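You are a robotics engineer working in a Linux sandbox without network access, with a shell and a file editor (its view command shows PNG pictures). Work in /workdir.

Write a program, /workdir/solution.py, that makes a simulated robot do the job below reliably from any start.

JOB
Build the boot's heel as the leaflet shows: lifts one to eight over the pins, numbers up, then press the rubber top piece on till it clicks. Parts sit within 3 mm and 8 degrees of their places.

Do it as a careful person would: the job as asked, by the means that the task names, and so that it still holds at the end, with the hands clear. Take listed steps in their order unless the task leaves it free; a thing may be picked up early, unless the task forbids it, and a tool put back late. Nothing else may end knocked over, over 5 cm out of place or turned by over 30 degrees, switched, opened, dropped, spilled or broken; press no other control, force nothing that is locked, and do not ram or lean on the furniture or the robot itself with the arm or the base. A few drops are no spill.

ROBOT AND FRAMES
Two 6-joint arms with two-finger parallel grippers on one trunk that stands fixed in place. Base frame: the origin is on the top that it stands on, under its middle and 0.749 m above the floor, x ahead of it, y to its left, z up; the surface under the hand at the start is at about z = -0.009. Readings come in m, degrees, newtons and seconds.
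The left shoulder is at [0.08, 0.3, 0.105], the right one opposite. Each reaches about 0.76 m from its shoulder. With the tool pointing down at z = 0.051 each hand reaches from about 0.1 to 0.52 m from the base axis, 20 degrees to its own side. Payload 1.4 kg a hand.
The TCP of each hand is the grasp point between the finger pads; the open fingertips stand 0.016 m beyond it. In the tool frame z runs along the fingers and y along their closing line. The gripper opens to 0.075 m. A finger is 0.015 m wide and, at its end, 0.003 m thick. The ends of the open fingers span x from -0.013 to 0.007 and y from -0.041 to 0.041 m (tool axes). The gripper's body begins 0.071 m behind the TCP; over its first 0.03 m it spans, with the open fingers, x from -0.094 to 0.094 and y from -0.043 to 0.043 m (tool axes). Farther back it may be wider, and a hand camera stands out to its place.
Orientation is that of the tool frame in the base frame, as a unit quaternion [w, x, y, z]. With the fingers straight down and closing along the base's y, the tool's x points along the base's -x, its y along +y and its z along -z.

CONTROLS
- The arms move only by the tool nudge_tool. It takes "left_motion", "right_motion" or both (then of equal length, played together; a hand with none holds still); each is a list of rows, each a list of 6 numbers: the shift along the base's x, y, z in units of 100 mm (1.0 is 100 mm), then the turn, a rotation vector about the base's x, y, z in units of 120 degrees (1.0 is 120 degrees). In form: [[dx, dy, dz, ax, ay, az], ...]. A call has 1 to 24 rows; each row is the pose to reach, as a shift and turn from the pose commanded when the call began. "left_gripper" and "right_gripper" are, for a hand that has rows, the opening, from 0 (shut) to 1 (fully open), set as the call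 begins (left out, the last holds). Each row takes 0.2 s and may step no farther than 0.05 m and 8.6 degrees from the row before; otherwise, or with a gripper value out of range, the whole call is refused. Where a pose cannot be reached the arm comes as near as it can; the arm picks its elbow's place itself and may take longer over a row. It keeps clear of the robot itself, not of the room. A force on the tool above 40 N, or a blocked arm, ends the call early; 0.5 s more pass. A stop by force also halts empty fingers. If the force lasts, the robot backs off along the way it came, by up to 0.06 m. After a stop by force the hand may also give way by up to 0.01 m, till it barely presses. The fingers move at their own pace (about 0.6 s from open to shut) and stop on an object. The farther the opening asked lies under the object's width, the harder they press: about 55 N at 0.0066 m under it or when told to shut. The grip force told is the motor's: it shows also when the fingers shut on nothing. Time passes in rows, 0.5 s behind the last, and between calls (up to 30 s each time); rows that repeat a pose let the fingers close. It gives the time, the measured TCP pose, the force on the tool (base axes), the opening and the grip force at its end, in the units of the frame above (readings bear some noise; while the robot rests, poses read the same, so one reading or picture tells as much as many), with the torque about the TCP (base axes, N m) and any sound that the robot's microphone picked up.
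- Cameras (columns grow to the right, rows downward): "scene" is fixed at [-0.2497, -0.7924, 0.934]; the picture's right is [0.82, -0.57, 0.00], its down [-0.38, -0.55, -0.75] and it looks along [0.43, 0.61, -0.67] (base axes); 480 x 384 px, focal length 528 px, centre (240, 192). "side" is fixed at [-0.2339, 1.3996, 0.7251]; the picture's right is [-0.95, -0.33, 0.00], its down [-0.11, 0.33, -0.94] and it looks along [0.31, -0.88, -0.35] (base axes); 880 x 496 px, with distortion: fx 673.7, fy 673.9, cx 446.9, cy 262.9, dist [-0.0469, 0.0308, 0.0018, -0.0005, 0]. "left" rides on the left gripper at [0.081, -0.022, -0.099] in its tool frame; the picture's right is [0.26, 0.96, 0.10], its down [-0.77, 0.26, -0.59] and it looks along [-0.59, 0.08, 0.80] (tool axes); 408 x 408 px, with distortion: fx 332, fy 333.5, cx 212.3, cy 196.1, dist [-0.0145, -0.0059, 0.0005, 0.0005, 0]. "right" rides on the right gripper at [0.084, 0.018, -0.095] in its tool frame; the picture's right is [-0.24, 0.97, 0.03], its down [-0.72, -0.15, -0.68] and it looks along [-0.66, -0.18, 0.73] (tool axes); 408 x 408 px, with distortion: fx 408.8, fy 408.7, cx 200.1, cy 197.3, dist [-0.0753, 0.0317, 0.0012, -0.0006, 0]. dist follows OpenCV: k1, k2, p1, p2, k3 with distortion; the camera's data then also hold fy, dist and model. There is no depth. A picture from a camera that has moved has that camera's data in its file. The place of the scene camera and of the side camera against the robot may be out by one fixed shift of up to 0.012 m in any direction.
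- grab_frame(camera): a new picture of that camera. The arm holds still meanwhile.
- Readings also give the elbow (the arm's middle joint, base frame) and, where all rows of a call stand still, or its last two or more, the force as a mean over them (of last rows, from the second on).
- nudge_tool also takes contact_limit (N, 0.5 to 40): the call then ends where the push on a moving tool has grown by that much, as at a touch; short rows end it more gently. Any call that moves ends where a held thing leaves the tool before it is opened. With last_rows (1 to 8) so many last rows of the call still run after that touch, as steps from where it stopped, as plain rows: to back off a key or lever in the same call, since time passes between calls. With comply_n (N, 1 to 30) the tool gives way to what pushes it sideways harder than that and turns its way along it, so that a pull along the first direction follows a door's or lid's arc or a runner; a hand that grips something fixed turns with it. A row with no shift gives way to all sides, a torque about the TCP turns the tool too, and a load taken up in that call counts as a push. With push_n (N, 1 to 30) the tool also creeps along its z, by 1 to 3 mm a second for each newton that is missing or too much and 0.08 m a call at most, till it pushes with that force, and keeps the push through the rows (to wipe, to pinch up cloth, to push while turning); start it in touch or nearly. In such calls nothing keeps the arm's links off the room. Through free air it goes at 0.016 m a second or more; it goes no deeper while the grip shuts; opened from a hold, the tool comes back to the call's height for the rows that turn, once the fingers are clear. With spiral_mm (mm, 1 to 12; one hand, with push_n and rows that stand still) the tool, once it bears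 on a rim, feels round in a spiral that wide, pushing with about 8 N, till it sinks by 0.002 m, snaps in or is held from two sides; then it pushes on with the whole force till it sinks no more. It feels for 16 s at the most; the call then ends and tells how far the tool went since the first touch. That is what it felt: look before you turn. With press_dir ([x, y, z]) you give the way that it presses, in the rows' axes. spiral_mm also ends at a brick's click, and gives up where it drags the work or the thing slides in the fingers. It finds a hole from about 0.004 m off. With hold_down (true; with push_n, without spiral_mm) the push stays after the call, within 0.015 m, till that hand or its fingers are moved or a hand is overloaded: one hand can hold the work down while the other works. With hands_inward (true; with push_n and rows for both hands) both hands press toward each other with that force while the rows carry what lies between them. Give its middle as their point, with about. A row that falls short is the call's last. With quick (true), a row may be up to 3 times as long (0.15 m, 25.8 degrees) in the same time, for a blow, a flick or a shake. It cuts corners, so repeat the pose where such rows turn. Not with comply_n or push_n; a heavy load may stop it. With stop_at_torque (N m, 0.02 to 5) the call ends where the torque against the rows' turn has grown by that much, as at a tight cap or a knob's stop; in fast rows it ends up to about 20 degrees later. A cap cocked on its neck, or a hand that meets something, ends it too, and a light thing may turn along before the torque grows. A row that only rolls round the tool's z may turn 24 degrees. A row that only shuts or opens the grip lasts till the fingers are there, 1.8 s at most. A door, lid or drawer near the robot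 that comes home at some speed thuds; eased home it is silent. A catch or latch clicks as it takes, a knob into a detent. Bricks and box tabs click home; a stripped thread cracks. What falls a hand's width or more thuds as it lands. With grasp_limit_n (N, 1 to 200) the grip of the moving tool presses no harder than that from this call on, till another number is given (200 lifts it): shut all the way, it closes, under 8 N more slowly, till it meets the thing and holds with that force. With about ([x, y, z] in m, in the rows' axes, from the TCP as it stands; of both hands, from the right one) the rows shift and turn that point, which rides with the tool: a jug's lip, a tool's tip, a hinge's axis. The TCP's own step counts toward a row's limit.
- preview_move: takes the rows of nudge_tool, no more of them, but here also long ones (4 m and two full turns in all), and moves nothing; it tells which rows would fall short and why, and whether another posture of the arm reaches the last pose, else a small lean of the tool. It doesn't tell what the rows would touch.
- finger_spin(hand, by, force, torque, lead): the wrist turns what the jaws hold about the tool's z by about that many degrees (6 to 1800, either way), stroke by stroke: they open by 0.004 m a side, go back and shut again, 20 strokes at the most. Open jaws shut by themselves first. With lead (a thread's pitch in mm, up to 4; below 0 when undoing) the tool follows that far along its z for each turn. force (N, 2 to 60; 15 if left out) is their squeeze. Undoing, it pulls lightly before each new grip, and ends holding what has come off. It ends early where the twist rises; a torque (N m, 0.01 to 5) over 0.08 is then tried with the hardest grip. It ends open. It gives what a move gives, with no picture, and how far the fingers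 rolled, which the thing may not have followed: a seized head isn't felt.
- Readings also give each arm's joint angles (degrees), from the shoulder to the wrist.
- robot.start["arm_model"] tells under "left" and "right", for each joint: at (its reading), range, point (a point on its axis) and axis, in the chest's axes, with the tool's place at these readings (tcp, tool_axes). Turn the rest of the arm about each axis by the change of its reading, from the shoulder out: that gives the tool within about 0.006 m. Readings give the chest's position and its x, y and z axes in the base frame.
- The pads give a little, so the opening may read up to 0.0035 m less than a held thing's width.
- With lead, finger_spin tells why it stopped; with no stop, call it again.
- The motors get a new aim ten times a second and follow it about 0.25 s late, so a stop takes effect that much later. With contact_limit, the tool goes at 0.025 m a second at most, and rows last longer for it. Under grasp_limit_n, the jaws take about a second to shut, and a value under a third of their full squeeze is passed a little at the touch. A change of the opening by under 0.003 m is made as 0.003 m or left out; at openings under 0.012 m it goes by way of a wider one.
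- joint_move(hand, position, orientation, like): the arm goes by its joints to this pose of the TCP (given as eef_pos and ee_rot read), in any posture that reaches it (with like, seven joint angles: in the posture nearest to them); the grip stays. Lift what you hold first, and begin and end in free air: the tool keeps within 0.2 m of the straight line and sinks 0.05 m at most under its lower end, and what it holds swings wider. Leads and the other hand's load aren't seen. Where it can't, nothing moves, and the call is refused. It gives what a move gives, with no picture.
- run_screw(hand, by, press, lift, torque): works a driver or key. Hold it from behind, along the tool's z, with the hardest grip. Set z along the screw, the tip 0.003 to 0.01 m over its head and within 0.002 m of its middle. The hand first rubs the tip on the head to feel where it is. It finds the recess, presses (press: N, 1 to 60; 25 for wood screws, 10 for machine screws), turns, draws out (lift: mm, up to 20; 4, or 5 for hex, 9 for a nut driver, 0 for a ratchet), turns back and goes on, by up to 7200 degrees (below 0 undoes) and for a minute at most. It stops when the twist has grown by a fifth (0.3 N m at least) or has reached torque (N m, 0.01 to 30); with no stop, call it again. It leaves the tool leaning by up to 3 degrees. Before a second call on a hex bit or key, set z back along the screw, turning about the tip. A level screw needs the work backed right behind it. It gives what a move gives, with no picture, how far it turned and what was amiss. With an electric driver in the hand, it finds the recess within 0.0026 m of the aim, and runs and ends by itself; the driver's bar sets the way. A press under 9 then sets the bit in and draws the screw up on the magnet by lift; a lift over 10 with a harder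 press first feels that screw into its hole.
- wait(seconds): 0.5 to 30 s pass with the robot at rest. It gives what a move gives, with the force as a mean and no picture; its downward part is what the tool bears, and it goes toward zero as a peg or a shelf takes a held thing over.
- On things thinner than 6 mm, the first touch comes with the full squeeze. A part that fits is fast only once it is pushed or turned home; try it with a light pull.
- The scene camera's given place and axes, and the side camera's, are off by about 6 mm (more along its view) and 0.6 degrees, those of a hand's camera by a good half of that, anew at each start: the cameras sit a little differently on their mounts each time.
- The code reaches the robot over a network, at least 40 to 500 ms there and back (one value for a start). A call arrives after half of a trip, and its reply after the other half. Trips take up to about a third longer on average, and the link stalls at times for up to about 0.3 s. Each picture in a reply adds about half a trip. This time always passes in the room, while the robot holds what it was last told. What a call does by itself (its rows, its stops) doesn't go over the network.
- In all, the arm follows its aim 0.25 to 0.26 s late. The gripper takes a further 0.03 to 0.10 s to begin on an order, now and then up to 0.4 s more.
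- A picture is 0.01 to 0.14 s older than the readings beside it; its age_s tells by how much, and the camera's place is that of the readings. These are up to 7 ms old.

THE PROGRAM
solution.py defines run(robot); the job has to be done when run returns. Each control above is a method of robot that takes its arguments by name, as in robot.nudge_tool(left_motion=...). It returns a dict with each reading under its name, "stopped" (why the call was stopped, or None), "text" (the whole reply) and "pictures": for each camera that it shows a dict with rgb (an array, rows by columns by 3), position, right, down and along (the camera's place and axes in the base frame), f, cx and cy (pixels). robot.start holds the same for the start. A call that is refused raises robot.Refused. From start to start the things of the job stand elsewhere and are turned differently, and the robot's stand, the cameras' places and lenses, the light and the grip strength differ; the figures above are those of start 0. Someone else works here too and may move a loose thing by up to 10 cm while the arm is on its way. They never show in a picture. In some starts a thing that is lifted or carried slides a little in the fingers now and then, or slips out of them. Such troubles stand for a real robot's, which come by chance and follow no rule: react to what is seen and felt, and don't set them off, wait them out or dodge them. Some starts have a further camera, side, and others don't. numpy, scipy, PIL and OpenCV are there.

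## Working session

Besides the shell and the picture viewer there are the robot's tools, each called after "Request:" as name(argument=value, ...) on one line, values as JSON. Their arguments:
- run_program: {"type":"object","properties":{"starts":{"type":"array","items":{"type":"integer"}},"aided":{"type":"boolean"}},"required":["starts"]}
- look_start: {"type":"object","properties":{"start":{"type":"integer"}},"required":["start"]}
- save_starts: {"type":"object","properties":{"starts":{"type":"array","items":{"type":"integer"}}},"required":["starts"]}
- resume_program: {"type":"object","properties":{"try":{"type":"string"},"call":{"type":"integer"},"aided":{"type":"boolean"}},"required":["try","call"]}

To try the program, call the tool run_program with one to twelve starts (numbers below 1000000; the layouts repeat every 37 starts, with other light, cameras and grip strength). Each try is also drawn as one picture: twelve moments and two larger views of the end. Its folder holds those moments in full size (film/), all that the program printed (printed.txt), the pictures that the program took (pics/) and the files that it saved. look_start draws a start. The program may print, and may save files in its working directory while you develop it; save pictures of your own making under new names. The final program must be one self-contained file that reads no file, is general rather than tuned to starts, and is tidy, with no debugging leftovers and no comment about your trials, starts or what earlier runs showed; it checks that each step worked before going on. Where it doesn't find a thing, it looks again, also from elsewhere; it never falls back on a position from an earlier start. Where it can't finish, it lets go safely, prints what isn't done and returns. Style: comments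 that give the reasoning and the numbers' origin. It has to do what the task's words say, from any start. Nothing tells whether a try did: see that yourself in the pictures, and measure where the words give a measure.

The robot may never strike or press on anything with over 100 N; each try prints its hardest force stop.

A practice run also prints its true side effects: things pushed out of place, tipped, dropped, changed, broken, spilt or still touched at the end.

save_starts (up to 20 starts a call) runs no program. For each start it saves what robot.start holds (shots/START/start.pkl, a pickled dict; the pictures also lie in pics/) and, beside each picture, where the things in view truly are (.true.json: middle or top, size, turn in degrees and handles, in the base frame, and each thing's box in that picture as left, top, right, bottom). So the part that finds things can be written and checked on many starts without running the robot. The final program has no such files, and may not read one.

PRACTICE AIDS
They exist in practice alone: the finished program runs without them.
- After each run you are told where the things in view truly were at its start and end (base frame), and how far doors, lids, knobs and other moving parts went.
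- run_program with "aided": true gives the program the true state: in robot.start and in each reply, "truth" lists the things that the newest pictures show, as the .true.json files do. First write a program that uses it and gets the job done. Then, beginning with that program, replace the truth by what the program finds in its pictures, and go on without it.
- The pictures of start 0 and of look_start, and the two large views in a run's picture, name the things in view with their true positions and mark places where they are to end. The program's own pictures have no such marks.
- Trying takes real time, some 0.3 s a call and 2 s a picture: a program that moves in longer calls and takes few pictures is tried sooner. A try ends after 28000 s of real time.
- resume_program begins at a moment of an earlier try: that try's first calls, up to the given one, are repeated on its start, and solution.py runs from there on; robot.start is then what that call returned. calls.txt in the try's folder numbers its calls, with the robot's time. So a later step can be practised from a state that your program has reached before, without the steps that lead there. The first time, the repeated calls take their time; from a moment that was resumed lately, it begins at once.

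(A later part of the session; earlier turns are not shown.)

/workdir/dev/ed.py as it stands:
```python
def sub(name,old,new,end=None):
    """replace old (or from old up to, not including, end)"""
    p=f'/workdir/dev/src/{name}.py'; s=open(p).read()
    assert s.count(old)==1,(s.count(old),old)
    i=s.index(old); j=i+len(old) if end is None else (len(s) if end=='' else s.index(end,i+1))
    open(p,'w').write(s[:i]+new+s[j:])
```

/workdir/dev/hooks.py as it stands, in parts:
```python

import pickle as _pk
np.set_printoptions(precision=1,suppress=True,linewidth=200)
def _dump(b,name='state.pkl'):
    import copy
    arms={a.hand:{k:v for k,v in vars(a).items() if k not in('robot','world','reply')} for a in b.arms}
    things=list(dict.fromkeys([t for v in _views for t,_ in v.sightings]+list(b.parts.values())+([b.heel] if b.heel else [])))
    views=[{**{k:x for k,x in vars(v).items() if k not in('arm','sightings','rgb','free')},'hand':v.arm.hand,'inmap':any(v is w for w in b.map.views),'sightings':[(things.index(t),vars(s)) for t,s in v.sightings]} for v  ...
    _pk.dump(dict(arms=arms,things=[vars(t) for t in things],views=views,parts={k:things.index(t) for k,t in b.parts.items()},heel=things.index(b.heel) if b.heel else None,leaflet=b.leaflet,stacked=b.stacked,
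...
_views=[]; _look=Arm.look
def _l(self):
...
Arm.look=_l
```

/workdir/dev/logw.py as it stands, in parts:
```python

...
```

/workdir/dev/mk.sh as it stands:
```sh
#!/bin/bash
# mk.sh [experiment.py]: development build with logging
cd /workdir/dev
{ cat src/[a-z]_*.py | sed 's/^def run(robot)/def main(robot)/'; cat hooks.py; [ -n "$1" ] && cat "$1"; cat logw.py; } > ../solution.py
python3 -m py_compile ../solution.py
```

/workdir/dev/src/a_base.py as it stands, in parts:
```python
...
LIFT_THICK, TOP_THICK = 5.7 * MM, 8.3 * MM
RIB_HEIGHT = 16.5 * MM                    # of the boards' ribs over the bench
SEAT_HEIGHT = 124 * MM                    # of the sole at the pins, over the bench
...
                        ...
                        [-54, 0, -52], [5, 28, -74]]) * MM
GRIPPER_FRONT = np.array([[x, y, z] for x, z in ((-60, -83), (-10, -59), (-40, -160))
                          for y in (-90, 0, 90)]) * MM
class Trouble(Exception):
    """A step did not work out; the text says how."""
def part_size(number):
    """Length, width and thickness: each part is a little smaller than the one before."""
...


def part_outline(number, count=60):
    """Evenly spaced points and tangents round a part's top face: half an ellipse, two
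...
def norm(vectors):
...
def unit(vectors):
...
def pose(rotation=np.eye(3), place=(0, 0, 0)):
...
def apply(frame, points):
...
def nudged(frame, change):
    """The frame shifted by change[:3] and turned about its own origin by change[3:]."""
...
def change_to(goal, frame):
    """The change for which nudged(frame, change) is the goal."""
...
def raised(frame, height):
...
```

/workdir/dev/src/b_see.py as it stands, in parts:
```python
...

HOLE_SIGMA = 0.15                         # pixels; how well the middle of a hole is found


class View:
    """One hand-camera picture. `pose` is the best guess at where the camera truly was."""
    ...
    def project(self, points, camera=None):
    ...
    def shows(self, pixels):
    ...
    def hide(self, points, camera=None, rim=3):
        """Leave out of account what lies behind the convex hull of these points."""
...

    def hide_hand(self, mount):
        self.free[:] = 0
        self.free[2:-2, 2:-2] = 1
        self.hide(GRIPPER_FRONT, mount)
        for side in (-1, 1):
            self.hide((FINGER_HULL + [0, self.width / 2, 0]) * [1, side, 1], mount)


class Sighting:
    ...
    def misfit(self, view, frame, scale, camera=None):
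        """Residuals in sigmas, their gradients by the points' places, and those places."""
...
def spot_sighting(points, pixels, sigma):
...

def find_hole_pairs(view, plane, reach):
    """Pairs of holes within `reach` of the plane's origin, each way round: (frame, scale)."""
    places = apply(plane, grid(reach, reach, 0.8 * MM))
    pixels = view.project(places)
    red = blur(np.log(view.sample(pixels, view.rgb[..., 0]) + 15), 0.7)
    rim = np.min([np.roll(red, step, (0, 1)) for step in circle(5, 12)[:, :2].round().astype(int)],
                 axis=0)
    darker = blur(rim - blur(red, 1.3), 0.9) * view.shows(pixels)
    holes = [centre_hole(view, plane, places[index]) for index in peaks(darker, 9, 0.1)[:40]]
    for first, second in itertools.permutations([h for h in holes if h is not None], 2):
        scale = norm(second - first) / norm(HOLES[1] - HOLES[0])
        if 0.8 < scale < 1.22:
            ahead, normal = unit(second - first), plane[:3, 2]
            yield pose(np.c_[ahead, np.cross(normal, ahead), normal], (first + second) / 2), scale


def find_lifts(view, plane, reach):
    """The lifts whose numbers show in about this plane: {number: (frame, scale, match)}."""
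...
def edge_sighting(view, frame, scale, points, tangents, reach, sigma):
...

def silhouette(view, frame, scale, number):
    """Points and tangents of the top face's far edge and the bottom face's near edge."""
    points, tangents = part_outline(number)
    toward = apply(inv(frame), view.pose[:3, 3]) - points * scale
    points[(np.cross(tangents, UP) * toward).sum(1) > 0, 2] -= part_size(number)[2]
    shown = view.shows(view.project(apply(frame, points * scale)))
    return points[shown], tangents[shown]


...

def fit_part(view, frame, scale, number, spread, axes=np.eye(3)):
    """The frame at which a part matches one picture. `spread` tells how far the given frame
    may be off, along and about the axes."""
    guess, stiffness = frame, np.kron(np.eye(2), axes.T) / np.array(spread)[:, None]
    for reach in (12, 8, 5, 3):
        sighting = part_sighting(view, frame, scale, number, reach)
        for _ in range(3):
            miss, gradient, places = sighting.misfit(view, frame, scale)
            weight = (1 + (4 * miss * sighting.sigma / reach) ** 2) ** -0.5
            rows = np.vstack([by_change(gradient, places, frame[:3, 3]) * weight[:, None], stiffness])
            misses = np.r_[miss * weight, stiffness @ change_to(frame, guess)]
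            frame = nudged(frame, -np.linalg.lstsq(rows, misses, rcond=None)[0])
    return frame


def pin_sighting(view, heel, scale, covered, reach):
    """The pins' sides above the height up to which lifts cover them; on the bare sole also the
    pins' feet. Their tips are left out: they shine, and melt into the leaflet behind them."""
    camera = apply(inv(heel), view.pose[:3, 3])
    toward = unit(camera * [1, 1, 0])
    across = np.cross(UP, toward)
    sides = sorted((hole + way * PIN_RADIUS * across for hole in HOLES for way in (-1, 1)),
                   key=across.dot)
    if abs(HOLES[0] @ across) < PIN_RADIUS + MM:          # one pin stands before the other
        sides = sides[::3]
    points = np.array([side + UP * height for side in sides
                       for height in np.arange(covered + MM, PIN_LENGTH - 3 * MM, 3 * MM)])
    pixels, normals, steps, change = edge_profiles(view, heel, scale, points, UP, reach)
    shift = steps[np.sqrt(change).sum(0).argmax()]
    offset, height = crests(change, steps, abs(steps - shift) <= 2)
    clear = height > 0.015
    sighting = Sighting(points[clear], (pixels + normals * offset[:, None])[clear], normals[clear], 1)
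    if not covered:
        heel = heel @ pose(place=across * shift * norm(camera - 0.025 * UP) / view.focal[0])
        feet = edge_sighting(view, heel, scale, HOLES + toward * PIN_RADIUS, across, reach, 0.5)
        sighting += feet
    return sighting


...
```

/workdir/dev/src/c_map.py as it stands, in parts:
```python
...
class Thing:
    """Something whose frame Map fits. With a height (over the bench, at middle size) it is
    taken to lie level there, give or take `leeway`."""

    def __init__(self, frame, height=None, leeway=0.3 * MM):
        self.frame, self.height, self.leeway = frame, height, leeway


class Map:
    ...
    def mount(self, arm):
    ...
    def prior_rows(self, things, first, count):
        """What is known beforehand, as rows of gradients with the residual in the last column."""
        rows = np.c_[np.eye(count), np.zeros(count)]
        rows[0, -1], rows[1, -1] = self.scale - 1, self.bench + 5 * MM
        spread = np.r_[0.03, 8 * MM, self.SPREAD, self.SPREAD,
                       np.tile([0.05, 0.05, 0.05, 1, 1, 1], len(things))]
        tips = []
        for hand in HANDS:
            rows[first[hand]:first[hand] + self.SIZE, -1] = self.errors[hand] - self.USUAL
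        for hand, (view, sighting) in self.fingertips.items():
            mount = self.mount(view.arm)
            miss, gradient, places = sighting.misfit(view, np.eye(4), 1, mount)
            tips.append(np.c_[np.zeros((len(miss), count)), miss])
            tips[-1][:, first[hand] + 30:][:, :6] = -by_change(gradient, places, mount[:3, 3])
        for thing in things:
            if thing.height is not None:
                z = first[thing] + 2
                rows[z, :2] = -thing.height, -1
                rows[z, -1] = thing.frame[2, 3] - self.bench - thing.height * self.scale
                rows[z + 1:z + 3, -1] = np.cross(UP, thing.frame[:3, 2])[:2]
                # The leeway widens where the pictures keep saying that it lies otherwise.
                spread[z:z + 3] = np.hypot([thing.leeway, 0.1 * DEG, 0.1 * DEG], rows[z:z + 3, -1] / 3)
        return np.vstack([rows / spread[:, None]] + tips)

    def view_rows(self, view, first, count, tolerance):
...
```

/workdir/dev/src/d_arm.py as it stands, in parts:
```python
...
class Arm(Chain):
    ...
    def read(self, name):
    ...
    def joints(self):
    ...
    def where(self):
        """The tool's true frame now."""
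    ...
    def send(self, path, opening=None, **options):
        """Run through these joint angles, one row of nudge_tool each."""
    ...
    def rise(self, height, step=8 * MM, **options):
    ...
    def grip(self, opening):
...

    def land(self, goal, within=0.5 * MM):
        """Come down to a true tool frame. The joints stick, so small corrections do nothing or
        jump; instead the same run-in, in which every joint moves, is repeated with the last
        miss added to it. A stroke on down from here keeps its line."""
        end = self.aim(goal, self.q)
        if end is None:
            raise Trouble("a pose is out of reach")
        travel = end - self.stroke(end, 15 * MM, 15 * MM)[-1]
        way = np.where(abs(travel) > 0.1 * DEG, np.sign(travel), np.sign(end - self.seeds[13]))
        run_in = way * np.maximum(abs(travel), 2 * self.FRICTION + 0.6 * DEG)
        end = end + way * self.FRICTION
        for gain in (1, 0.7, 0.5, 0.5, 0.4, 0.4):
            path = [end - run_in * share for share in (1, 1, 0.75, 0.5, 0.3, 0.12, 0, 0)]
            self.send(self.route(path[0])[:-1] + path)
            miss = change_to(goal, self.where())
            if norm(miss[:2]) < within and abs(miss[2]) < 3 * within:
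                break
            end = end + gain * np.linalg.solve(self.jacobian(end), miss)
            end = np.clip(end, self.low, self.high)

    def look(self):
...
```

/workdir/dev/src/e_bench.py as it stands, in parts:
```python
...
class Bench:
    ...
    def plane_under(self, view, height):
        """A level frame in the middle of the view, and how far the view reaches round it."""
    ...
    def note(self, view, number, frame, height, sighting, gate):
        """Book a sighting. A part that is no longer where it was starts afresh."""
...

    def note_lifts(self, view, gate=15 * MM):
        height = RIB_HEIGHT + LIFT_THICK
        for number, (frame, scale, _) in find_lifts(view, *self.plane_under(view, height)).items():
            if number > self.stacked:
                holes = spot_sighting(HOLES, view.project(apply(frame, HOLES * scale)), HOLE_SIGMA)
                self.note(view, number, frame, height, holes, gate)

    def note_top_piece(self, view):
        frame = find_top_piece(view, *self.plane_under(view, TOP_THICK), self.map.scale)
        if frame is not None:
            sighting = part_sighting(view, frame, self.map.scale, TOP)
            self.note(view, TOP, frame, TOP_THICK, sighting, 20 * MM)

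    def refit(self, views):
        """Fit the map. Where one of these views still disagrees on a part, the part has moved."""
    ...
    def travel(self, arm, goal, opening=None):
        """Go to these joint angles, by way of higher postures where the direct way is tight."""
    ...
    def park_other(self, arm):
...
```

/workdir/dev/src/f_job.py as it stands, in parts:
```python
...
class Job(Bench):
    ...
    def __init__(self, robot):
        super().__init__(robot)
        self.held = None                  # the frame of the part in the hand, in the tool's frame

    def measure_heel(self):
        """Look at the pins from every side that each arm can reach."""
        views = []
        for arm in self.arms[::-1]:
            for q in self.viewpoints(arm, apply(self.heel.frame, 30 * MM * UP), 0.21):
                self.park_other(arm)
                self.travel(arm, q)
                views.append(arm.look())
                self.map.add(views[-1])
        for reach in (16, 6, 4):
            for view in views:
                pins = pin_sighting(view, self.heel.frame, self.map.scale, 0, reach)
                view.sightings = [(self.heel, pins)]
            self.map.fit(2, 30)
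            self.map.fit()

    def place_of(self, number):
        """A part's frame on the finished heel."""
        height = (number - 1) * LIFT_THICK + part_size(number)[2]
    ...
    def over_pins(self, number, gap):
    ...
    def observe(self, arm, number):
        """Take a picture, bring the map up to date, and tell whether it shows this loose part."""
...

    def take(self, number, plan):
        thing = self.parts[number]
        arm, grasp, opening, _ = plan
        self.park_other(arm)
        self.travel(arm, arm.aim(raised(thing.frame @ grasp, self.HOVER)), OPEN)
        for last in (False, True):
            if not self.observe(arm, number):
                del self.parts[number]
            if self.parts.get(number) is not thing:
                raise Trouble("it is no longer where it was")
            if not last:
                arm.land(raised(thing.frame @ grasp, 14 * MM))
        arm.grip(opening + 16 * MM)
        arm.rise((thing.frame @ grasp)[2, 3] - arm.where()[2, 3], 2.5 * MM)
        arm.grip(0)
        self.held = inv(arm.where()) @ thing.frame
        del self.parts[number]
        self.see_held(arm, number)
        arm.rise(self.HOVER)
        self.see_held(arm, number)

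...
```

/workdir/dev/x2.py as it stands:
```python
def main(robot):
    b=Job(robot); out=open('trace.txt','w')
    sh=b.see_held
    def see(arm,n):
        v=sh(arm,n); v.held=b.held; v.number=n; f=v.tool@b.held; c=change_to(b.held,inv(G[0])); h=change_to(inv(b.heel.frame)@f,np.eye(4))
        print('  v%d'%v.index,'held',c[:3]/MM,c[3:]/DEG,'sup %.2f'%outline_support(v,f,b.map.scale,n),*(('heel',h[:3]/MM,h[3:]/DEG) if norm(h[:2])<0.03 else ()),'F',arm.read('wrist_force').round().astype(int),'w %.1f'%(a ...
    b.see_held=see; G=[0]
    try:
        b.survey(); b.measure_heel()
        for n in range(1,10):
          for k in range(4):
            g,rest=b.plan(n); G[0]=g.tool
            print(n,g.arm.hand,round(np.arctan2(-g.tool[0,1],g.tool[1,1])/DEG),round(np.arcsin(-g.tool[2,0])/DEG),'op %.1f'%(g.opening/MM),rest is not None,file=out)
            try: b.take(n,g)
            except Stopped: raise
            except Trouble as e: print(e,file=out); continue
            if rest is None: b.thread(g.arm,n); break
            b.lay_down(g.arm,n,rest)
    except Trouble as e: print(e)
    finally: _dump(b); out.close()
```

View /tmp/o.png

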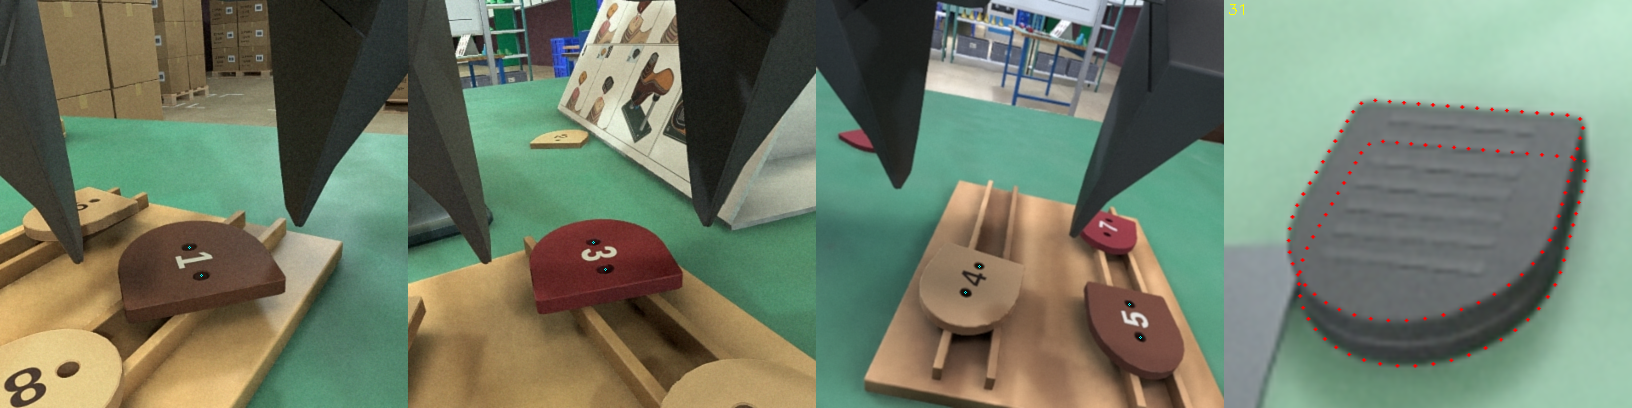

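```bash
cd /workdir/dev && export OMP_NUM_THREADS=1 && python3 - <<'E'
from ed import sub
sub('a_base','= 5.7 * MM, 8.3','= 5.85 * MM, 8.3')
sub('a_base','SEAT_HEIGHT = 124 * MM  ','SEAT_HEIGHT = 123.5 * MM')
sub('b_see','''HOLE_SIGMA = 0.15                         # pixels; how well the middle of a hole is found


''','')
sub('b_see','''    def hide_hand(self, mount):''','''    def hide_hand(self, mount, hull=FINGER_HULL):''')
sub('b_see','self.hide((FINGER_HULL + [0','self.hide((hull + [0')
sub('a_base','GRIPPER_FRONT = ','''PAD_HULL = np.vstack([FINGER_HULL[:3], np.array([[11, 0, 2], [9, 5, 2], [-17, 0, 2]]) * MM])
GRIPPER_FRONT = ''')
sub('b_see','def silhouette','''def part_edges(view, frame, scale, number):
    """Points and tangents of the edges that show: round the top face, and the bottom's near
    side. On black rubber only the silhouette counts, and so does a wall too thin to make out."""
    points, tangents = part_outline(number)
    below = points - UP * part_size(number)[2]
    camera = apply(inv(frame), view.pose[:3, 3])
    facing = (np.cross(tangents, UP) * unit(camera - points * scale)).sum(1)
    wall = facing * LIFT_THICK * view.focal[0] / norm(camera)
    top = (facing < 0) | (wall > 5) & (number != TOP)
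    points = np.vstack([points[top], below[facing > 0]])
    shown = view.shows(view.project(apply(frame, points * scale)))
    return points[shown], np.vstack([tangents[top], tangents[facing > 0]])[shown]


def part_sighting(view, frame, scale, number, reach=3):
    return edge_sighting(view, frame, scale, *part_edges(view, frame, scale, number), reach, 1)


def outline_support(view, frame, scale, number):
    """The share of a part's edges that the picture has within about a pixel."""
    miss = part_sighting(view, frame, scale, number, 4).misfit(view, frame, scale)[0]
    return np.exp(-miss ** 2 / 4).sum() / max(len(part_edges(view, frame, scale, number)[0]), 25)


''','def fit_part')
sub('b_see','def fit_part(view, frame, scale, number, spread, axes=np.eye(3)):','def fit_part(view, frame, scale, number, spread, axes=np.eye(3), reaches=(12, 8, 5, 3)):')
sub('b_see','for reach in (12, 8, 5, 3):','for reach in reaches:')
sub('b_see','abs(steps - shift) <= 2)','abs(steps - shift) <= 3)')
sub('b_see','def find_hole_pairs','''def hole_sighting(view, frame, scale):
    """A hole's middle is found to 0.1 pixel, and light on its wall shifts it by 0.07 mm."""
    sigma = 0.1 + 0.07 * MM * view.focal[0] / norm(frame[:3, 3] - view.pose[:3, 3])
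    return spot_sighting(HOLES, view.project(apply(frame, HOLES * scale)), sigma)


def find_hole_pairs''')
sub('c_map','''    taken to lie level there, give or take `leeway`."""

    def __init__(self, frame, height=None, leeway=0.3 * MM):
        self.frame, self.height, self.leeway = frame, height, leeway
''','''    taken to lie level there, give or take `leeway`. For a lift on the pins, the height counts
    from the `heel`."""

    def __init__(self, frame, height, leeway=0.3 * MM, heel=None):
        self.frame, self.height, self.leeway, self.heel = frame, height, leeway, heel
''')
sub('c_map','''            if thing.height is not None:
                z = first[thing] + 2
''','''            z = first[thing] + 2
            if thing.heel:                # the holes leave 0.8 mm of play round the pins
                own = slice(z - 2, z + 4)
                rows[own, first[thing.heel]:][:, :6], rows[z, 0] = -np.eye(6), -thing.height
                rows[own, -1] = change_to(thing.frame, raised(thing.heel.frame, thing.height * self.scale))
                spread[own] = 0.4 * MM, 0.4 * MM, thing.leeway, 0.2 * DEG, 0.2 * DEG, 2.5 * DEG
            else:
''')
sub('e_bench','    def note_lifts','''    def note_lifts(self, view, gate=15 * MM):
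        """Seek lifts under the camera, and farther off where the map has one."""
        areas = [self.plane_under(view, RIB_HEIGHT + LIFT_THICK)]
        areas += [(thing.frame, 30 * MM) for thing in self.parts.values()
                  if view.shows(view.project(thing.frame[:3, 3]))]
        found = {}
        for plane, reach in areas:
            found.update(find_lifts(view, plane, reach))
        for number, (frame, scale, _) in found.items():
            if number > self.stacked:
                holes = hole_sighting(view, frame, scale)
                self.note(view, number, frame, RIB_HEIGHT + LIFT_THICK, holes, gate)

''','    def note_top_piece')
sub('f_job','''                self.map.add(views[-1])
        for reach in (16, 6, 4):
            for view in views:
                pins = pin_sighting(view, self.heel.frame, self.map.scale, 0, reach)
                view.sightings = [(self.heel, pins)]
            self.map.fit(2, 30)
            self.map.fit()
''','''                self.map.add(views[-1])
                self.note_lifts(views[-1], 30 * MM)
        lifts = [view.sightings for view in views]
        for reach in (14, 6, 5):
            for view, sightings in zip(views, lifts):
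                pins = pin_sighting(view, self.heel.frame, self.map.scale, 0, reach)
                view.sightings = sightings + [(self.heel, pins)]
            self.map.fit(2, 30)
            self.map.fit()
''')
sub('f_job','''        self.held = None                  # the frame''','''        self.uppermost = None             # the lift that went on last
        self.held = None                  # the frame''')
sub('f_job','    def take(self','''    def take(self, number, grasp):
        arm, planned = grasp.arm, self.parts[number].frame
        self.park_other(arm)
        self.travel(arm, arm.aim(raised(planned @ grasp.tool, self.HOVER)), OPEN)
        for last in (False, True):
            if not self.observe(arm, number):
                del self.parts[number]
                raise Trouble("it is no longer where it was")
            frame = self.parts[number].frame
            change = change_to(frame, planned)
            if norm(change[:3]) > (3 if last else 12) * MM or norm(change[3:]) > 10 * DEG:
                arm.rise(self.HOVER * last)
                raise Trouble("it has moved")
            if not last:
                planned = frame
                arm.land(raised(frame @ grasp.tool, 14 * MM), MM)
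        arm.grip(grasp.opening + 16 * MM)
        arm.rise((frame @ grasp.tool)[2, 3] - arm.where()[2, 3], 2.5 * MM)
        arm.grip(0)
        self.held = inv(arm.where()) @ frame
        del self.parts[number]
        arm.rise(self.HOVER)
        self.see_held(arm, number)

    def see_held(self, arm, number):
        """Measure how the part sits in the fingers."""
        view, scale = arm.look(), self.map.scale
        self.map.add(view)
        view.hide_hand(self.map.mount(arm), PAD_HULL)
        fits = [fit_part(view, view.tool @ self.held, scale, number,
                         [3 * MM, 2 * MM, 3 * MM, 3 * DEG, 6 * DEG, 3 * DEG], view.tool[:3, :3], reaches)
                for reaches in ((5, 4, 3), (14, 9, 5, 4, 3))]
        frame = max(fits, key=lambda fit: outline_support(view, fit, scale, number))
        view.support = outline_support(view, frame, scale, number)
        self.held = inv(view.tool) @ frame
        view.hide_hand(self.map.mount(arm))
        outline = part_outline(number)[0]
        view.hide(apply(frame, np.vstack([outline, outline - UP * part_size(number)[2]]) * scale))
        return view

    def note_heel(self, view):
        scale = self.map.scale
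        for reach in (7, 4):
            view.sightings = [(self.heel, pin_sighting(view, self.heel.frame, scale, self.stacked * LIFT_THICK, reach))] * (self.stacked < 8 and 1) if self.stacked < 8 else []
            if self.stacked:
                view.sightings.append((self.uppermost, part_sighting(view, self.uppermost.frame, scale, self.stacked, reach - 1)))
            self.map.fit()

    def line_up(self, arm, number):
        self.travel(arm, arm.aim(self.over_pins(number, 20 * MM) @ inv(self.held)))
        unread = np.zeros(6)              # what the picture shows and the readings do not
        for _ in range(4):
            arm.land(nudged(self.over_pins(number, 5 * MM) @ inv(self.held), -unread))
            view = self.see_held(arm, number)
            self.note_heel(view)
            unread = change_to(view.tool, arm.where())
            if norm(change_to(self.heel.frame, view.tool @ self.held)[:2]) < 0.7 * MM:
                break

    def height_over(self, arm, frame):
        return (arm.where() @ self.held)[2, 3] - frame[2, 3]

    def thread(self, arm, number):
        self.line_up(arm, number)
        place = self.place_of(number)
        arm.rise(max(-18 * MM, MM - self.height_over(arm, place)), 2 * MM)
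        self.see_held(arm, number)
        if self.height_over(arm, self.over_pins(number, -5 * MM)) > 0:
            arm.press(8, spiral_mm=4)
            self.see_held(arm, number)
        if number == TOP:
            arm.press(25)
            self.see_held(arm, number)
        elif self.height_over(arm, place) > 3 * MM:
            arm.rise(1.5 * MM - self.height_over(arm, place), 4 * MM)
            self.see_held(arm, number)
        arm.grip(OPEN)
        arm.rise(self.over_pins(number, 20 * MM)[2, 3] - place[2, 3])
        view = arm.look()
        self.map.add(view)
        view.held, view.number = inv(view.tool) @ place, number
        self.stacked = number
        self.uppermost = Thing(place, number * LIFT_THICK, heel=self.heel)
        if number < TOP:
            self.note_heel(view)


''','')
sub('d_arm','    def land(self','''    def press(self, force, **options):
        """Push straight down with this force; such a call ends with a stop when it has."""
        try:
            self.send([self.q] * 8, push_n=force, press_dir=[0, 0, -1], **options)
        except Stopped:
            pass
        self.q = self.joints()

    def land(self''')
sub('d_arm','within=0.5 * MM','within=0.6 * MM')
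E
python3 - <<'E'
s=open('/workdir/dev/x2.py').read()
s=s.replace("outline_support(v,f,b.map.scale,n)","v.support").replace("    b.see_held=see;","""    pr=Arm.press
    def press(a,f,**k): p=a.where()[:3,3]; pr(a,f,**k); print('  PRESS',f,k,(a.where()[:3,3]-p)/MM,a.reply['stopped'],[l for l in a.reply['text'].split('\\n') if l[:4] not in('left','righ','ches','time','stop')],file=out)
    Arm.press=press
    b.see_held=see;""").replace(",'w %.1f'%(arm.read('width')/MM)","").replace("c[3:]/DEG","(c[3:]/DEG).round().astype(int)").replace("h[3:]/DEG","(h[3:]/DEG).round().astype(int)")
open('/workdir/dev/x2.py','w').write(s)
E
./mk.sh x2.py
```

```text
(no output)
```

Request:
run_program(starts=[0])

```text
start 0: the program crashed; ended at 435 s after 198 calls; force stops 0; side effects: none; picture: runs/012_start0/film.png
truly, at the start (base frame, m): heel lift middle [0.218, -0.31, 0.011], turned 93.0 degrees; heel lift middle [0.338, 0.285, 0.011], turned 59.0 degrees; heel lift middle [0.321, -0.249, 0.011], turned -119.0 degrees; heel lift middle [0.303, 0.211, 0.011], turned 60.0 degrees; heel lift middle [0.378, 0.176, 0.011], turned 69.0 degrees; heel lift middle [0.293, -0.335, 0.011], turned -110.0 degrees; heel lift middle [0.411, 0.256, 0.011], turned 55.0 degrees; heel lift middle [0.234, -0.238, 0.011], turned 54.0 degrees; rubber top piece middle [0.153, 0.173, -0.004], turned 57.0 degrees; ribbed board middle [0.362, 0.234, 0.0], turned -111.0 degrees; ribbed board middle [0.265, -0.286, 0.0], turned -103.0 degrees; sneaker middle [0.55, -0.458, 0.038], turned 57.0 degrees; heel leaflet middle [0.568, -0.099, 0.122], turned -113.0 degrees; sealed cement tin middle [0.795, 0.199, 0.058], turned 54.0 degrees
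truly, at the end (base frame, m): heel lift middle [0.312, 0.034, 0.116], turned -101.0 degrees; heel lift middle [0.312, 0.033, 0.121], turned -101.0 degrees; heel lift middle [0.303, 0.211, 0.011], turned 60.0 degrees; heel lift middle [0.378, 0.176, 0.011], turned 69.0 degrees; heel lift middle [0.293, -0.335, 0.011], turned -110.0 degrees; heel lift middle [0.411, 0.256, 0.011], turned 55.0 degrees; heel lift middle [0.234, -0.238, 0.011], turned 54.0 degrees; rubber top piece middle [0.153, 0.173, -0.004], turned 57.0 degrees; ribbed board middle [0.362, 0.234, 0.0], turned -111.0 degrees; ribbed board middle [0.265, -0.286, 0.0], turned -103.0 degrees; heel leaflet middle [0.568, -0.099, 0.122], turned -113.0 degrees; sneaker middle [0.55, -0.458, 0.038], turned 57.0 degrees
Traceback (most recent call last):
  File "solution.py", line 1286, in main
    g,rest=b.plan(n); G[0]=g.tool
           ~~~~~~^^^
  File "solution.py", line 1121, in plan
    frame, place = self.parts[number].frame, self.place_of(number)
                   ~~~~~~~~~~^^^^^^^^
KeyError: 4

During handling of the above exception, another exception occurred:

Traceback (most recent call last):
  File "solution.py", line 1314, in run
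    try: main(r)
         ~~~~^^^
  File "solution.py", line 1294, in main
    finally: _dump(b); out.close()
             ~~~~~^^^
  File "solution.py", line 1266, in _dump
    _pk.dump(dict(arms=arms,things=[vars(t) for t in things],views=views,parts={k:things.index(t) for k,t in b.parts.items()},heel=things.index(b.heel) if b.heel else None,leaflet=b.leaflet,stacked=b.stacked,
    ~~~~~~~~^^^^^^^^^^^^^^^^^^^^^^^^^^^^^^^^^^^^^^^^^^^^^^^^^^^^^^^^^^^^^^^^^^^^^^^^^^^^^^^^^^^^^^^^^^^^^^^^^^^^^^^^^^^^^^^^^^^^^^^^^^^^^^^^^^^^^^^^^^^^^^^^^^^^^^^^^^^^^^^^^^^^^^^^^^^^^^^^^^^^^^^^^^^^^^^^^^^^
_pickle.PicklingError: Can't pickle <class '<run_path>.Thing'>: import of module '<run_path>' failed
```

```bash
cd /workdir; cat $(ls -d runs/* | tail -1)/trace.txt | tr -s ' ' | sed 's/\[ /[/g'
```

```text
1 right 180 0 op 54.2 True
 v36 held [-0.2 -0.5 1.4] [0 0 -1] sup 0.91 F [-1 -1 -2]
1 right 180 24 op 54.2 False
 v40 held [0.3 -0.6 2.1] [0 0 0] sup 0.87 F [2 -1 -6]
 v41 held [0.3 -0.6 1.9] [0 1 0] sup 0.90 heel [0.2 0.1 61. ] [0 0 0] F [4 4 2]
 v42 held [0.3 -0.5 2. ] [0 1 0] sup 0.95 heel [-0.4 -1.9 55. ] [1 1 -1] F [3 2 6]
 PRESS 8 {'spiral_mm': 4} [2.5 2.3 -49.8] stopped in row 8 (right hand): it sank and bears again, or is held from two sides; the commanded pose is now the measured one ['the right tool went since the first touch: [0.002, 0.0027, -0.0505]']
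 v43 held [0.3 -0.8 1.9] [0 2 0] sup 0.84 heel [-3.1 0.4 5.2] [1 0 -1] F [0 0 0]
2 left 0 24 op 52.2 False
 v47 held [-1.1 0.4 -0.6] [1 1 0] sup 0.94 F [0 -1 -4]
 v48 held [-1.7 0.6 0.3] [0 1 0] sup 0.95 heel [1.1 -0.3 60.2] [1 -1 0] F [2 -2 1]
 v49 held [-1.7 0.5 0.3] [0 1 0] sup 0.96 heel [-0.4 0.7 60.9] [0 0 0] F [4 -3 3]
 v50 held [-1.8 0.5 0.4] [0 1 0] sup 0.95 heel [0.3 0.3 61.1] [0 0 0] F [5 -4 3]
 v51 held [-1.8 0.5 0.5] [0 0 0] sup 0.92 heel [0.9 0.5 42.4] [0 -1 0] F [4 -3 3]
 v52 held [-1.1 0.2 -0.5] [0 1 0] sup 0.88 heel [-0.4 -0.2 15.1] [0 -1 0] F [6 -5 4]
3 right 180 24 op 50.2 False
 v56 held [-1.7 -0.6 1.1] [0 0 0] sup 0.93 F [0 0 -4]
 v57 held [-2. -0.7 1.4] [0 0 0] sup 0.95 heel [0. -0.5 60.9] [0 0 0] F [5 3 2]
 v58 held [-1.9 -0.6 1.3] [0 0 0] sup 0.95 heel [-1.6 -0.7 43.5] [0 0 0] F [5 4 3]
 v59 held [-1.8 -0.6 1.2] [0 0 0] sup 0.88 heel [-1.5 -0.3 19.5] [0 0 0] F [5 5 4]
4 left 0 24 op 48.1 False
it is no longer where it was
```

```bash
cd /workdir/dev && wc -l src/*.py *.py && cat src/a_base.py
```

```text
  236 src/a_base.py
  360 src/b_see.py
  141 src/c_map.py
  119 src/d_arm.py
  193 src/e_bench.py
  208 src/f_job.py
   58 ba.py
   38 e1.py
   33 e2.py
   40 e3.py
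    6 ed.py
    6 held.py
   14 hooks.py
   81 kin.py
   21 logw.py
   16 mont.py
   41 off1.py
   30 st.py
   23 util.py
   14 x1.py
   23 x2.py
 1701 total
"""Stack a boot's heel: lifts one to eight over the two pins, then the rubber top piece.

The arms are soft and their readings are off by millimetres and degrees, so the program
  1. sweeps both hand cameras over the bench and finds the parts, the boot and the leaflet,
  2. fits the arms' errors and the things' places together to all that it has seen (Map),
  3. takes each part by its edges, measures how it sits in the fingers, threads it on the pins
     and looks whether it lies home before it takes the next.
Lengths are in metres and angles in radians unless a name or a comment says otherwise.
"""
import collections
import itertools

import cv2
import numpy as np
from scipy import ndimage
from scipy.spatial.transform import Rotation

MM, DEG = 1e-3, np.pi / 180
UP = np.array([0.0, 0.0, 1.0])
HANDS = ("left", "right")

# The kit at its middle size, measured in rectified hand-camera pictures. It comes larger or
# smaller as a whole; Map fits that factor. A part's frame lies in its top face midway between
# the holes, with x toward the flat edge. The heel's frame lies likewise on the bare sole.
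TOP = 9                                   # the top piece goes on like a ninth lift
HOLES = np.array([[-10.575, 0, 0], [10.575, 0, 0]]) * MM
HOLE_RADIUS = 2.8 * MM
FLAT_EDGE = 22.1 * MM                     # the same on all parts
LIFT_THICK, TOP_THICK = 5.85 * MM, 8.3 * MM
RIB_HEIGHT = 16.5 * MM                    # of the boards' ribs over the bench
SEAT_HEIGHT = 123.5 * MM                  # of the sole at the pins, over the bench
PIN_LENGTH, PIN_RADIUS = 50.5 * MM, 2.0 * MM
SOLE = np.array([[-39, 0], [-32, -19], [-12, -30], [60, -33], [110, -37], [150, -30], [182, -13],
                 [194, 12], [182, 37], [150, 50], [115, 48], [75, 33], [50, 29], [-10, 30],
                 [-30, 21]]) * MM
LEAFLET_SIZE, LEAFLET_LEAN = (0.41, 0.30), 30 * DEG

# The printed numbers, one character a millimetre, with the flat edge to the right.
NUMBERS = """
....+++... .......... ..++##+... .....+++.. .++++++++. .......... .++++++++. ..........
..+###+... ..+####+.. .+######+. .....###.. .########. ...+##++.. +########+ ..+####+..
.+####+... .+##++##+. +###++###. ....+###.. .###+++++. ..##++##+. +########+ .+#+++##+.
.##+##+... .##+..+##. +##+..###. ...+#+##.. .##+...... .+#+..+++. .....+###. .##...+##.
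.+..##+... ......+##. ......###. ...#++##.. .##++++... .##....... .....+##+. .##...+##.
....##+... ......+#+. ...++###+. ..+#..##.. +#######.. .##++++... ....+##+.. .+#+..+#+.
....##+... .....+##+. ...+###+.. .+#+..##.. +########. .##++###+. ....+##+.. ..+####+..
....##+... ....+##+.. ...+####+. .#+...##.. .+#+++###+ .##++++##. ...+##+... .+##++##..
....##+... ...+##+... ......+##. +#++++##+. ......+##+ .##+...##. ...+##+... .##...+##.
....##+... ..+#+..... +++...+##+ +########+ .++...+##+ .##....##. ..+###.... +##....##.
...+##+... .+##...... +##+.+###. .+++++##++ +##+..+##+ .+#+..+##. ..+##+.... +##....##.
.########+ .###+++++. .########. ......##.. +########. .+##++##+. ..+##+.... .##++++#+.
+########+ +########+ ..#####+.. ......++.. ++#####+.. ..+####+.. ..+##+.... ..+####+..
.++++++++. ..++...+.. .......... .......... ...++++... ....++.... ...++..... ..........
"""

OPEN = 75 * MM
# The hand in its tool frame, from the fingers' silhouettes; y counts outward from a pad.
FINGER_TIP = np.array([6.0, 1.0, 15.0]) * MM     # the corner that a hand camera sees as the tip
PAD_MIDDLE, PAD_END = np.array([0, 0, 12]) * MM, np.array([[6, 0, 15.5], [-7, 0, 15.5]]) * MM
FINGER_HULL = np.array([[6, 0, 15], [6, 3, 15], [-7, 0, 15], [23, 0, -52], [14, 12, -52],
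                        [-54, 0, -52], [5, 28, -74]]) * MM
PAD_HULL = np.vstack([FINGER_HULL[:3], np.array([[11, 0, 2], [9, 5, 2], [-17, 0, 2]]) * MM])
GRIPPER_FRONT = np.array([[x, y, z] for x, z in ((-60, -83), (-10, -59), (-40, -160))
                          for y in (-90, 0, 90)]) * MM


class Trouble(Exception):
    """A step did not work out; the text says how."""


def part_size(number):
    """Length, width and thickness: each part is a little smaller than the one before."""
    return np.array([(57.05 - 1.63 * (number - 1)) * MM, (54.97 - 2.04 * (number - 1)) * MM,
                     TOP_THICK if number == TOP else LIFT_THICK])


def part_outline(number, count=60):
    """Evenly spaced points and tangents round a part's top face: half an ellipse, two
    sides that close in by 0.75 mm, and the flat edge. The face ends 0.17 mm inside the width."""
    length, width, _ = part_size(number)
    half, waist = width / 2 - 0.17 * MM, -1.5 * MM
    turn = np.linspace(0, np.pi, 40)
    back = np.c_[waist - (length - FLAT_EDGE + waist) * np.sin(turn), half * np.cos(turn)]
    end = half - 0.75 * MM
    corner = np.array([[FLAT_EDGE - 1.5 * MM, -end], [FLAT_EDGE, 1.5 * MM - end]])
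    ring = np.vstack([back, corner, corner[::-1] * [1, -1], back[:1]])
    run = np.r_[0, np.cumsum(norm(np.diff(ring, axis=0)))]
    spots = (np.arange(count) + 0.5) / count * run[-1]
    points, ahead = (np.c_[np.interp(s, run, ring[:, 0]), np.interp(s, run, ring[:, 1]), 0 * s]
                     for s in (spots, spots + 0.1 * MM))
    return points, unit(ahead - points)


# ---------------------------------------------------------------------------------- geometry

def norm(vectors):
    return np.linalg.norm(vectors, axis=-1)


def unit(vectors):
    return vectors / (norm(vectors)[..., None] + 1e-12)


def rot(vector):
    return cv2.Rodrigues(np.asarray(vector, float))[0]


def rotvec(matrix):
    return Rotation.from_matrix(matrix).as_rotvec()


def pose(rotation=np.eye(3), place=(0, 0, 0)):
    frame = np.eye(4)
    frame[:3, :3], frame[:3, 3] = rotation, place
    return frame


def flat_pose(place, yaw=0.0):
    return pose(rot(UP * yaw), place)


def yaw_of(frame):
    return np.arctan2(frame[1, 0], frame[0, 0])


def tilt_of(frame):
    return np.arccos(np.clip(frame[2, 2], -1, 1))


def inv(frame):
    return pose(frame[:3, :3].T, -frame[:3, :3].T @ frame[:3, 3])


def apply(frame, points):
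    return np.asarray(points) @ frame[:3, :3].T + frame[:3, 3]


def nudged(frame, change):
    """The frame shifted by change[:3] and turned about its own origin by change[3:]."""
    return pose(rot(change[3:]) @ frame[:3, :3], frame[:3, 3] + change[:3])


def change_to(goal, frame):
    """The change for which nudged(frame, change) is the goal."""
    return np.r_[goal[:3, 3] - frame[:3, 3], rotvec(goal[:3, :3] @ frame[:3, :3].T)]


def raised(frame, height):
    return pose(frame[:3, :3], frame[:3, 3] + UP * height)


def grid(half_x, half_y, step):
    """Points of the plane z = 0, laid out like a picture taken from above."""
    nx, ny = round(half_x / step), round(half_y / step)
    x, y = np.meshgrid(np.arange(-nx, nx + 1) * step, np.arange(ny, -ny - 1, -1) * step)
    return np.dstack([x, y, 0 * x])


def circle(radius, count):
    turn = np.arange(count) * 2 * np.pi / count
    return radius * np.c_[np.cos(turn), np.sin(turn), 0 * turn]


def blur(image, sigma):
    return cv2.GaussianBlur(np.asarray(image, np.float32), (0, 0), sigma)


def peaks(score, spacing, least):
    """Indices of the local maxima above `least`, best first."""
    found = np.argwhere((score == ndimage.maximum_filter(score, spacing)) & (score > least))
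    return [tuple(index) for index in found[np.argsort(-score[tuple(found.T)])]]


def read_tool(reply, hand):
    w, x, y, z = reply[hand + "_ee_rot"]
    return pose(Rotation.from_quat([x, y, z, w]).as_matrix(), reply[hand + "_eef_pos"])


def camera_pose(picture):
    axes = np.array([picture["right"], picture["down"], picture["along"]], float).T
    u, _, vt = np.linalg.svd(axes)
    return pose(u @ vt, picture["position"])


class Chain:
    """One arm's kinematics as its motors read them."""

    REAL = [0, 1, 3, 4, 5, 6]             # the model's third joint is a dummy

    def __init__(self, start, hand):
        model = start["arm_model"][hand]
        chest = pose(np.array(start["chest axes"]).T, start["chest position"])
        self.hand = hand
        self.at = np.radians(model["at"])[self.REAL]
        self.low, self.high = np.radians(model["range"])[self.REAL].T
        self.points = apply(chest, np.array(model["point"])[self.REAL])
        self.axes = unit(np.array(model["axis"])[self.REAL] @ chest[:3, :3].T)
        self.tool = read_tool(start, hand)
        self.mount = inv(self.tool) @ camera_pose(start["pictures"][hand])
        self.seeds = np.radians([[swing, 25, 75, 75, 90, roll] for swing in range(-120, 151, 30)
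                                 for roll in (-80, 0, 80)])
        self.seed_tools = np.array([self.fk(q) for q in self.seeds])

    def links(self, q):
        """The tool's frame, and each joint's point and axis."""
        frame, points, axes = np.eye(4), [], []
        for point, axis, turn in zip(self.points, self.axes, q - self.at):
            points.append(apply(frame, point))
            axes.append(frame[:3, :3] @ axis)
            turned = rot(axis * turn)
            frame = frame @ pose(turned, point - turned @ point)
        return frame @ self.tool, np.array(points), np.array(axes)

    def fk(self, q):
        return self.links(q)[0]

    def jacobian(self, q, point=None):
        tool, points, axes = self.links(q)
        point = tool[:3, 3] if point is None else point
        return np.vstack([np.cross(axes, point - points).T, axes.T])

    def ik(self, goal, q=None):
        """The joint angles for this tool frame, near q if given; None where there are none."""
        if q is None:
            q = self.seeds[(((self.seed_tools - goal) * [1, 1, 1, 20]) ** 2).sum((1, 2)).argmin()]
        for _ in range(25):
            tool, points, axes = self.links(q)
            miss = change_to(goal, tool)
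            if np.abs(miss).max() < 2e-5:
                return q
            jac = np.vstack([np.cross(axes, tool[:3, 3] - points).T, axes.T])
            step = np.linalg.solve(jac.T @ jac + 1e-5 * np.eye(6), jac.T @ miss)
            q = q + step * min(1, 0.5 / np.abs(step).max())
        return None
```

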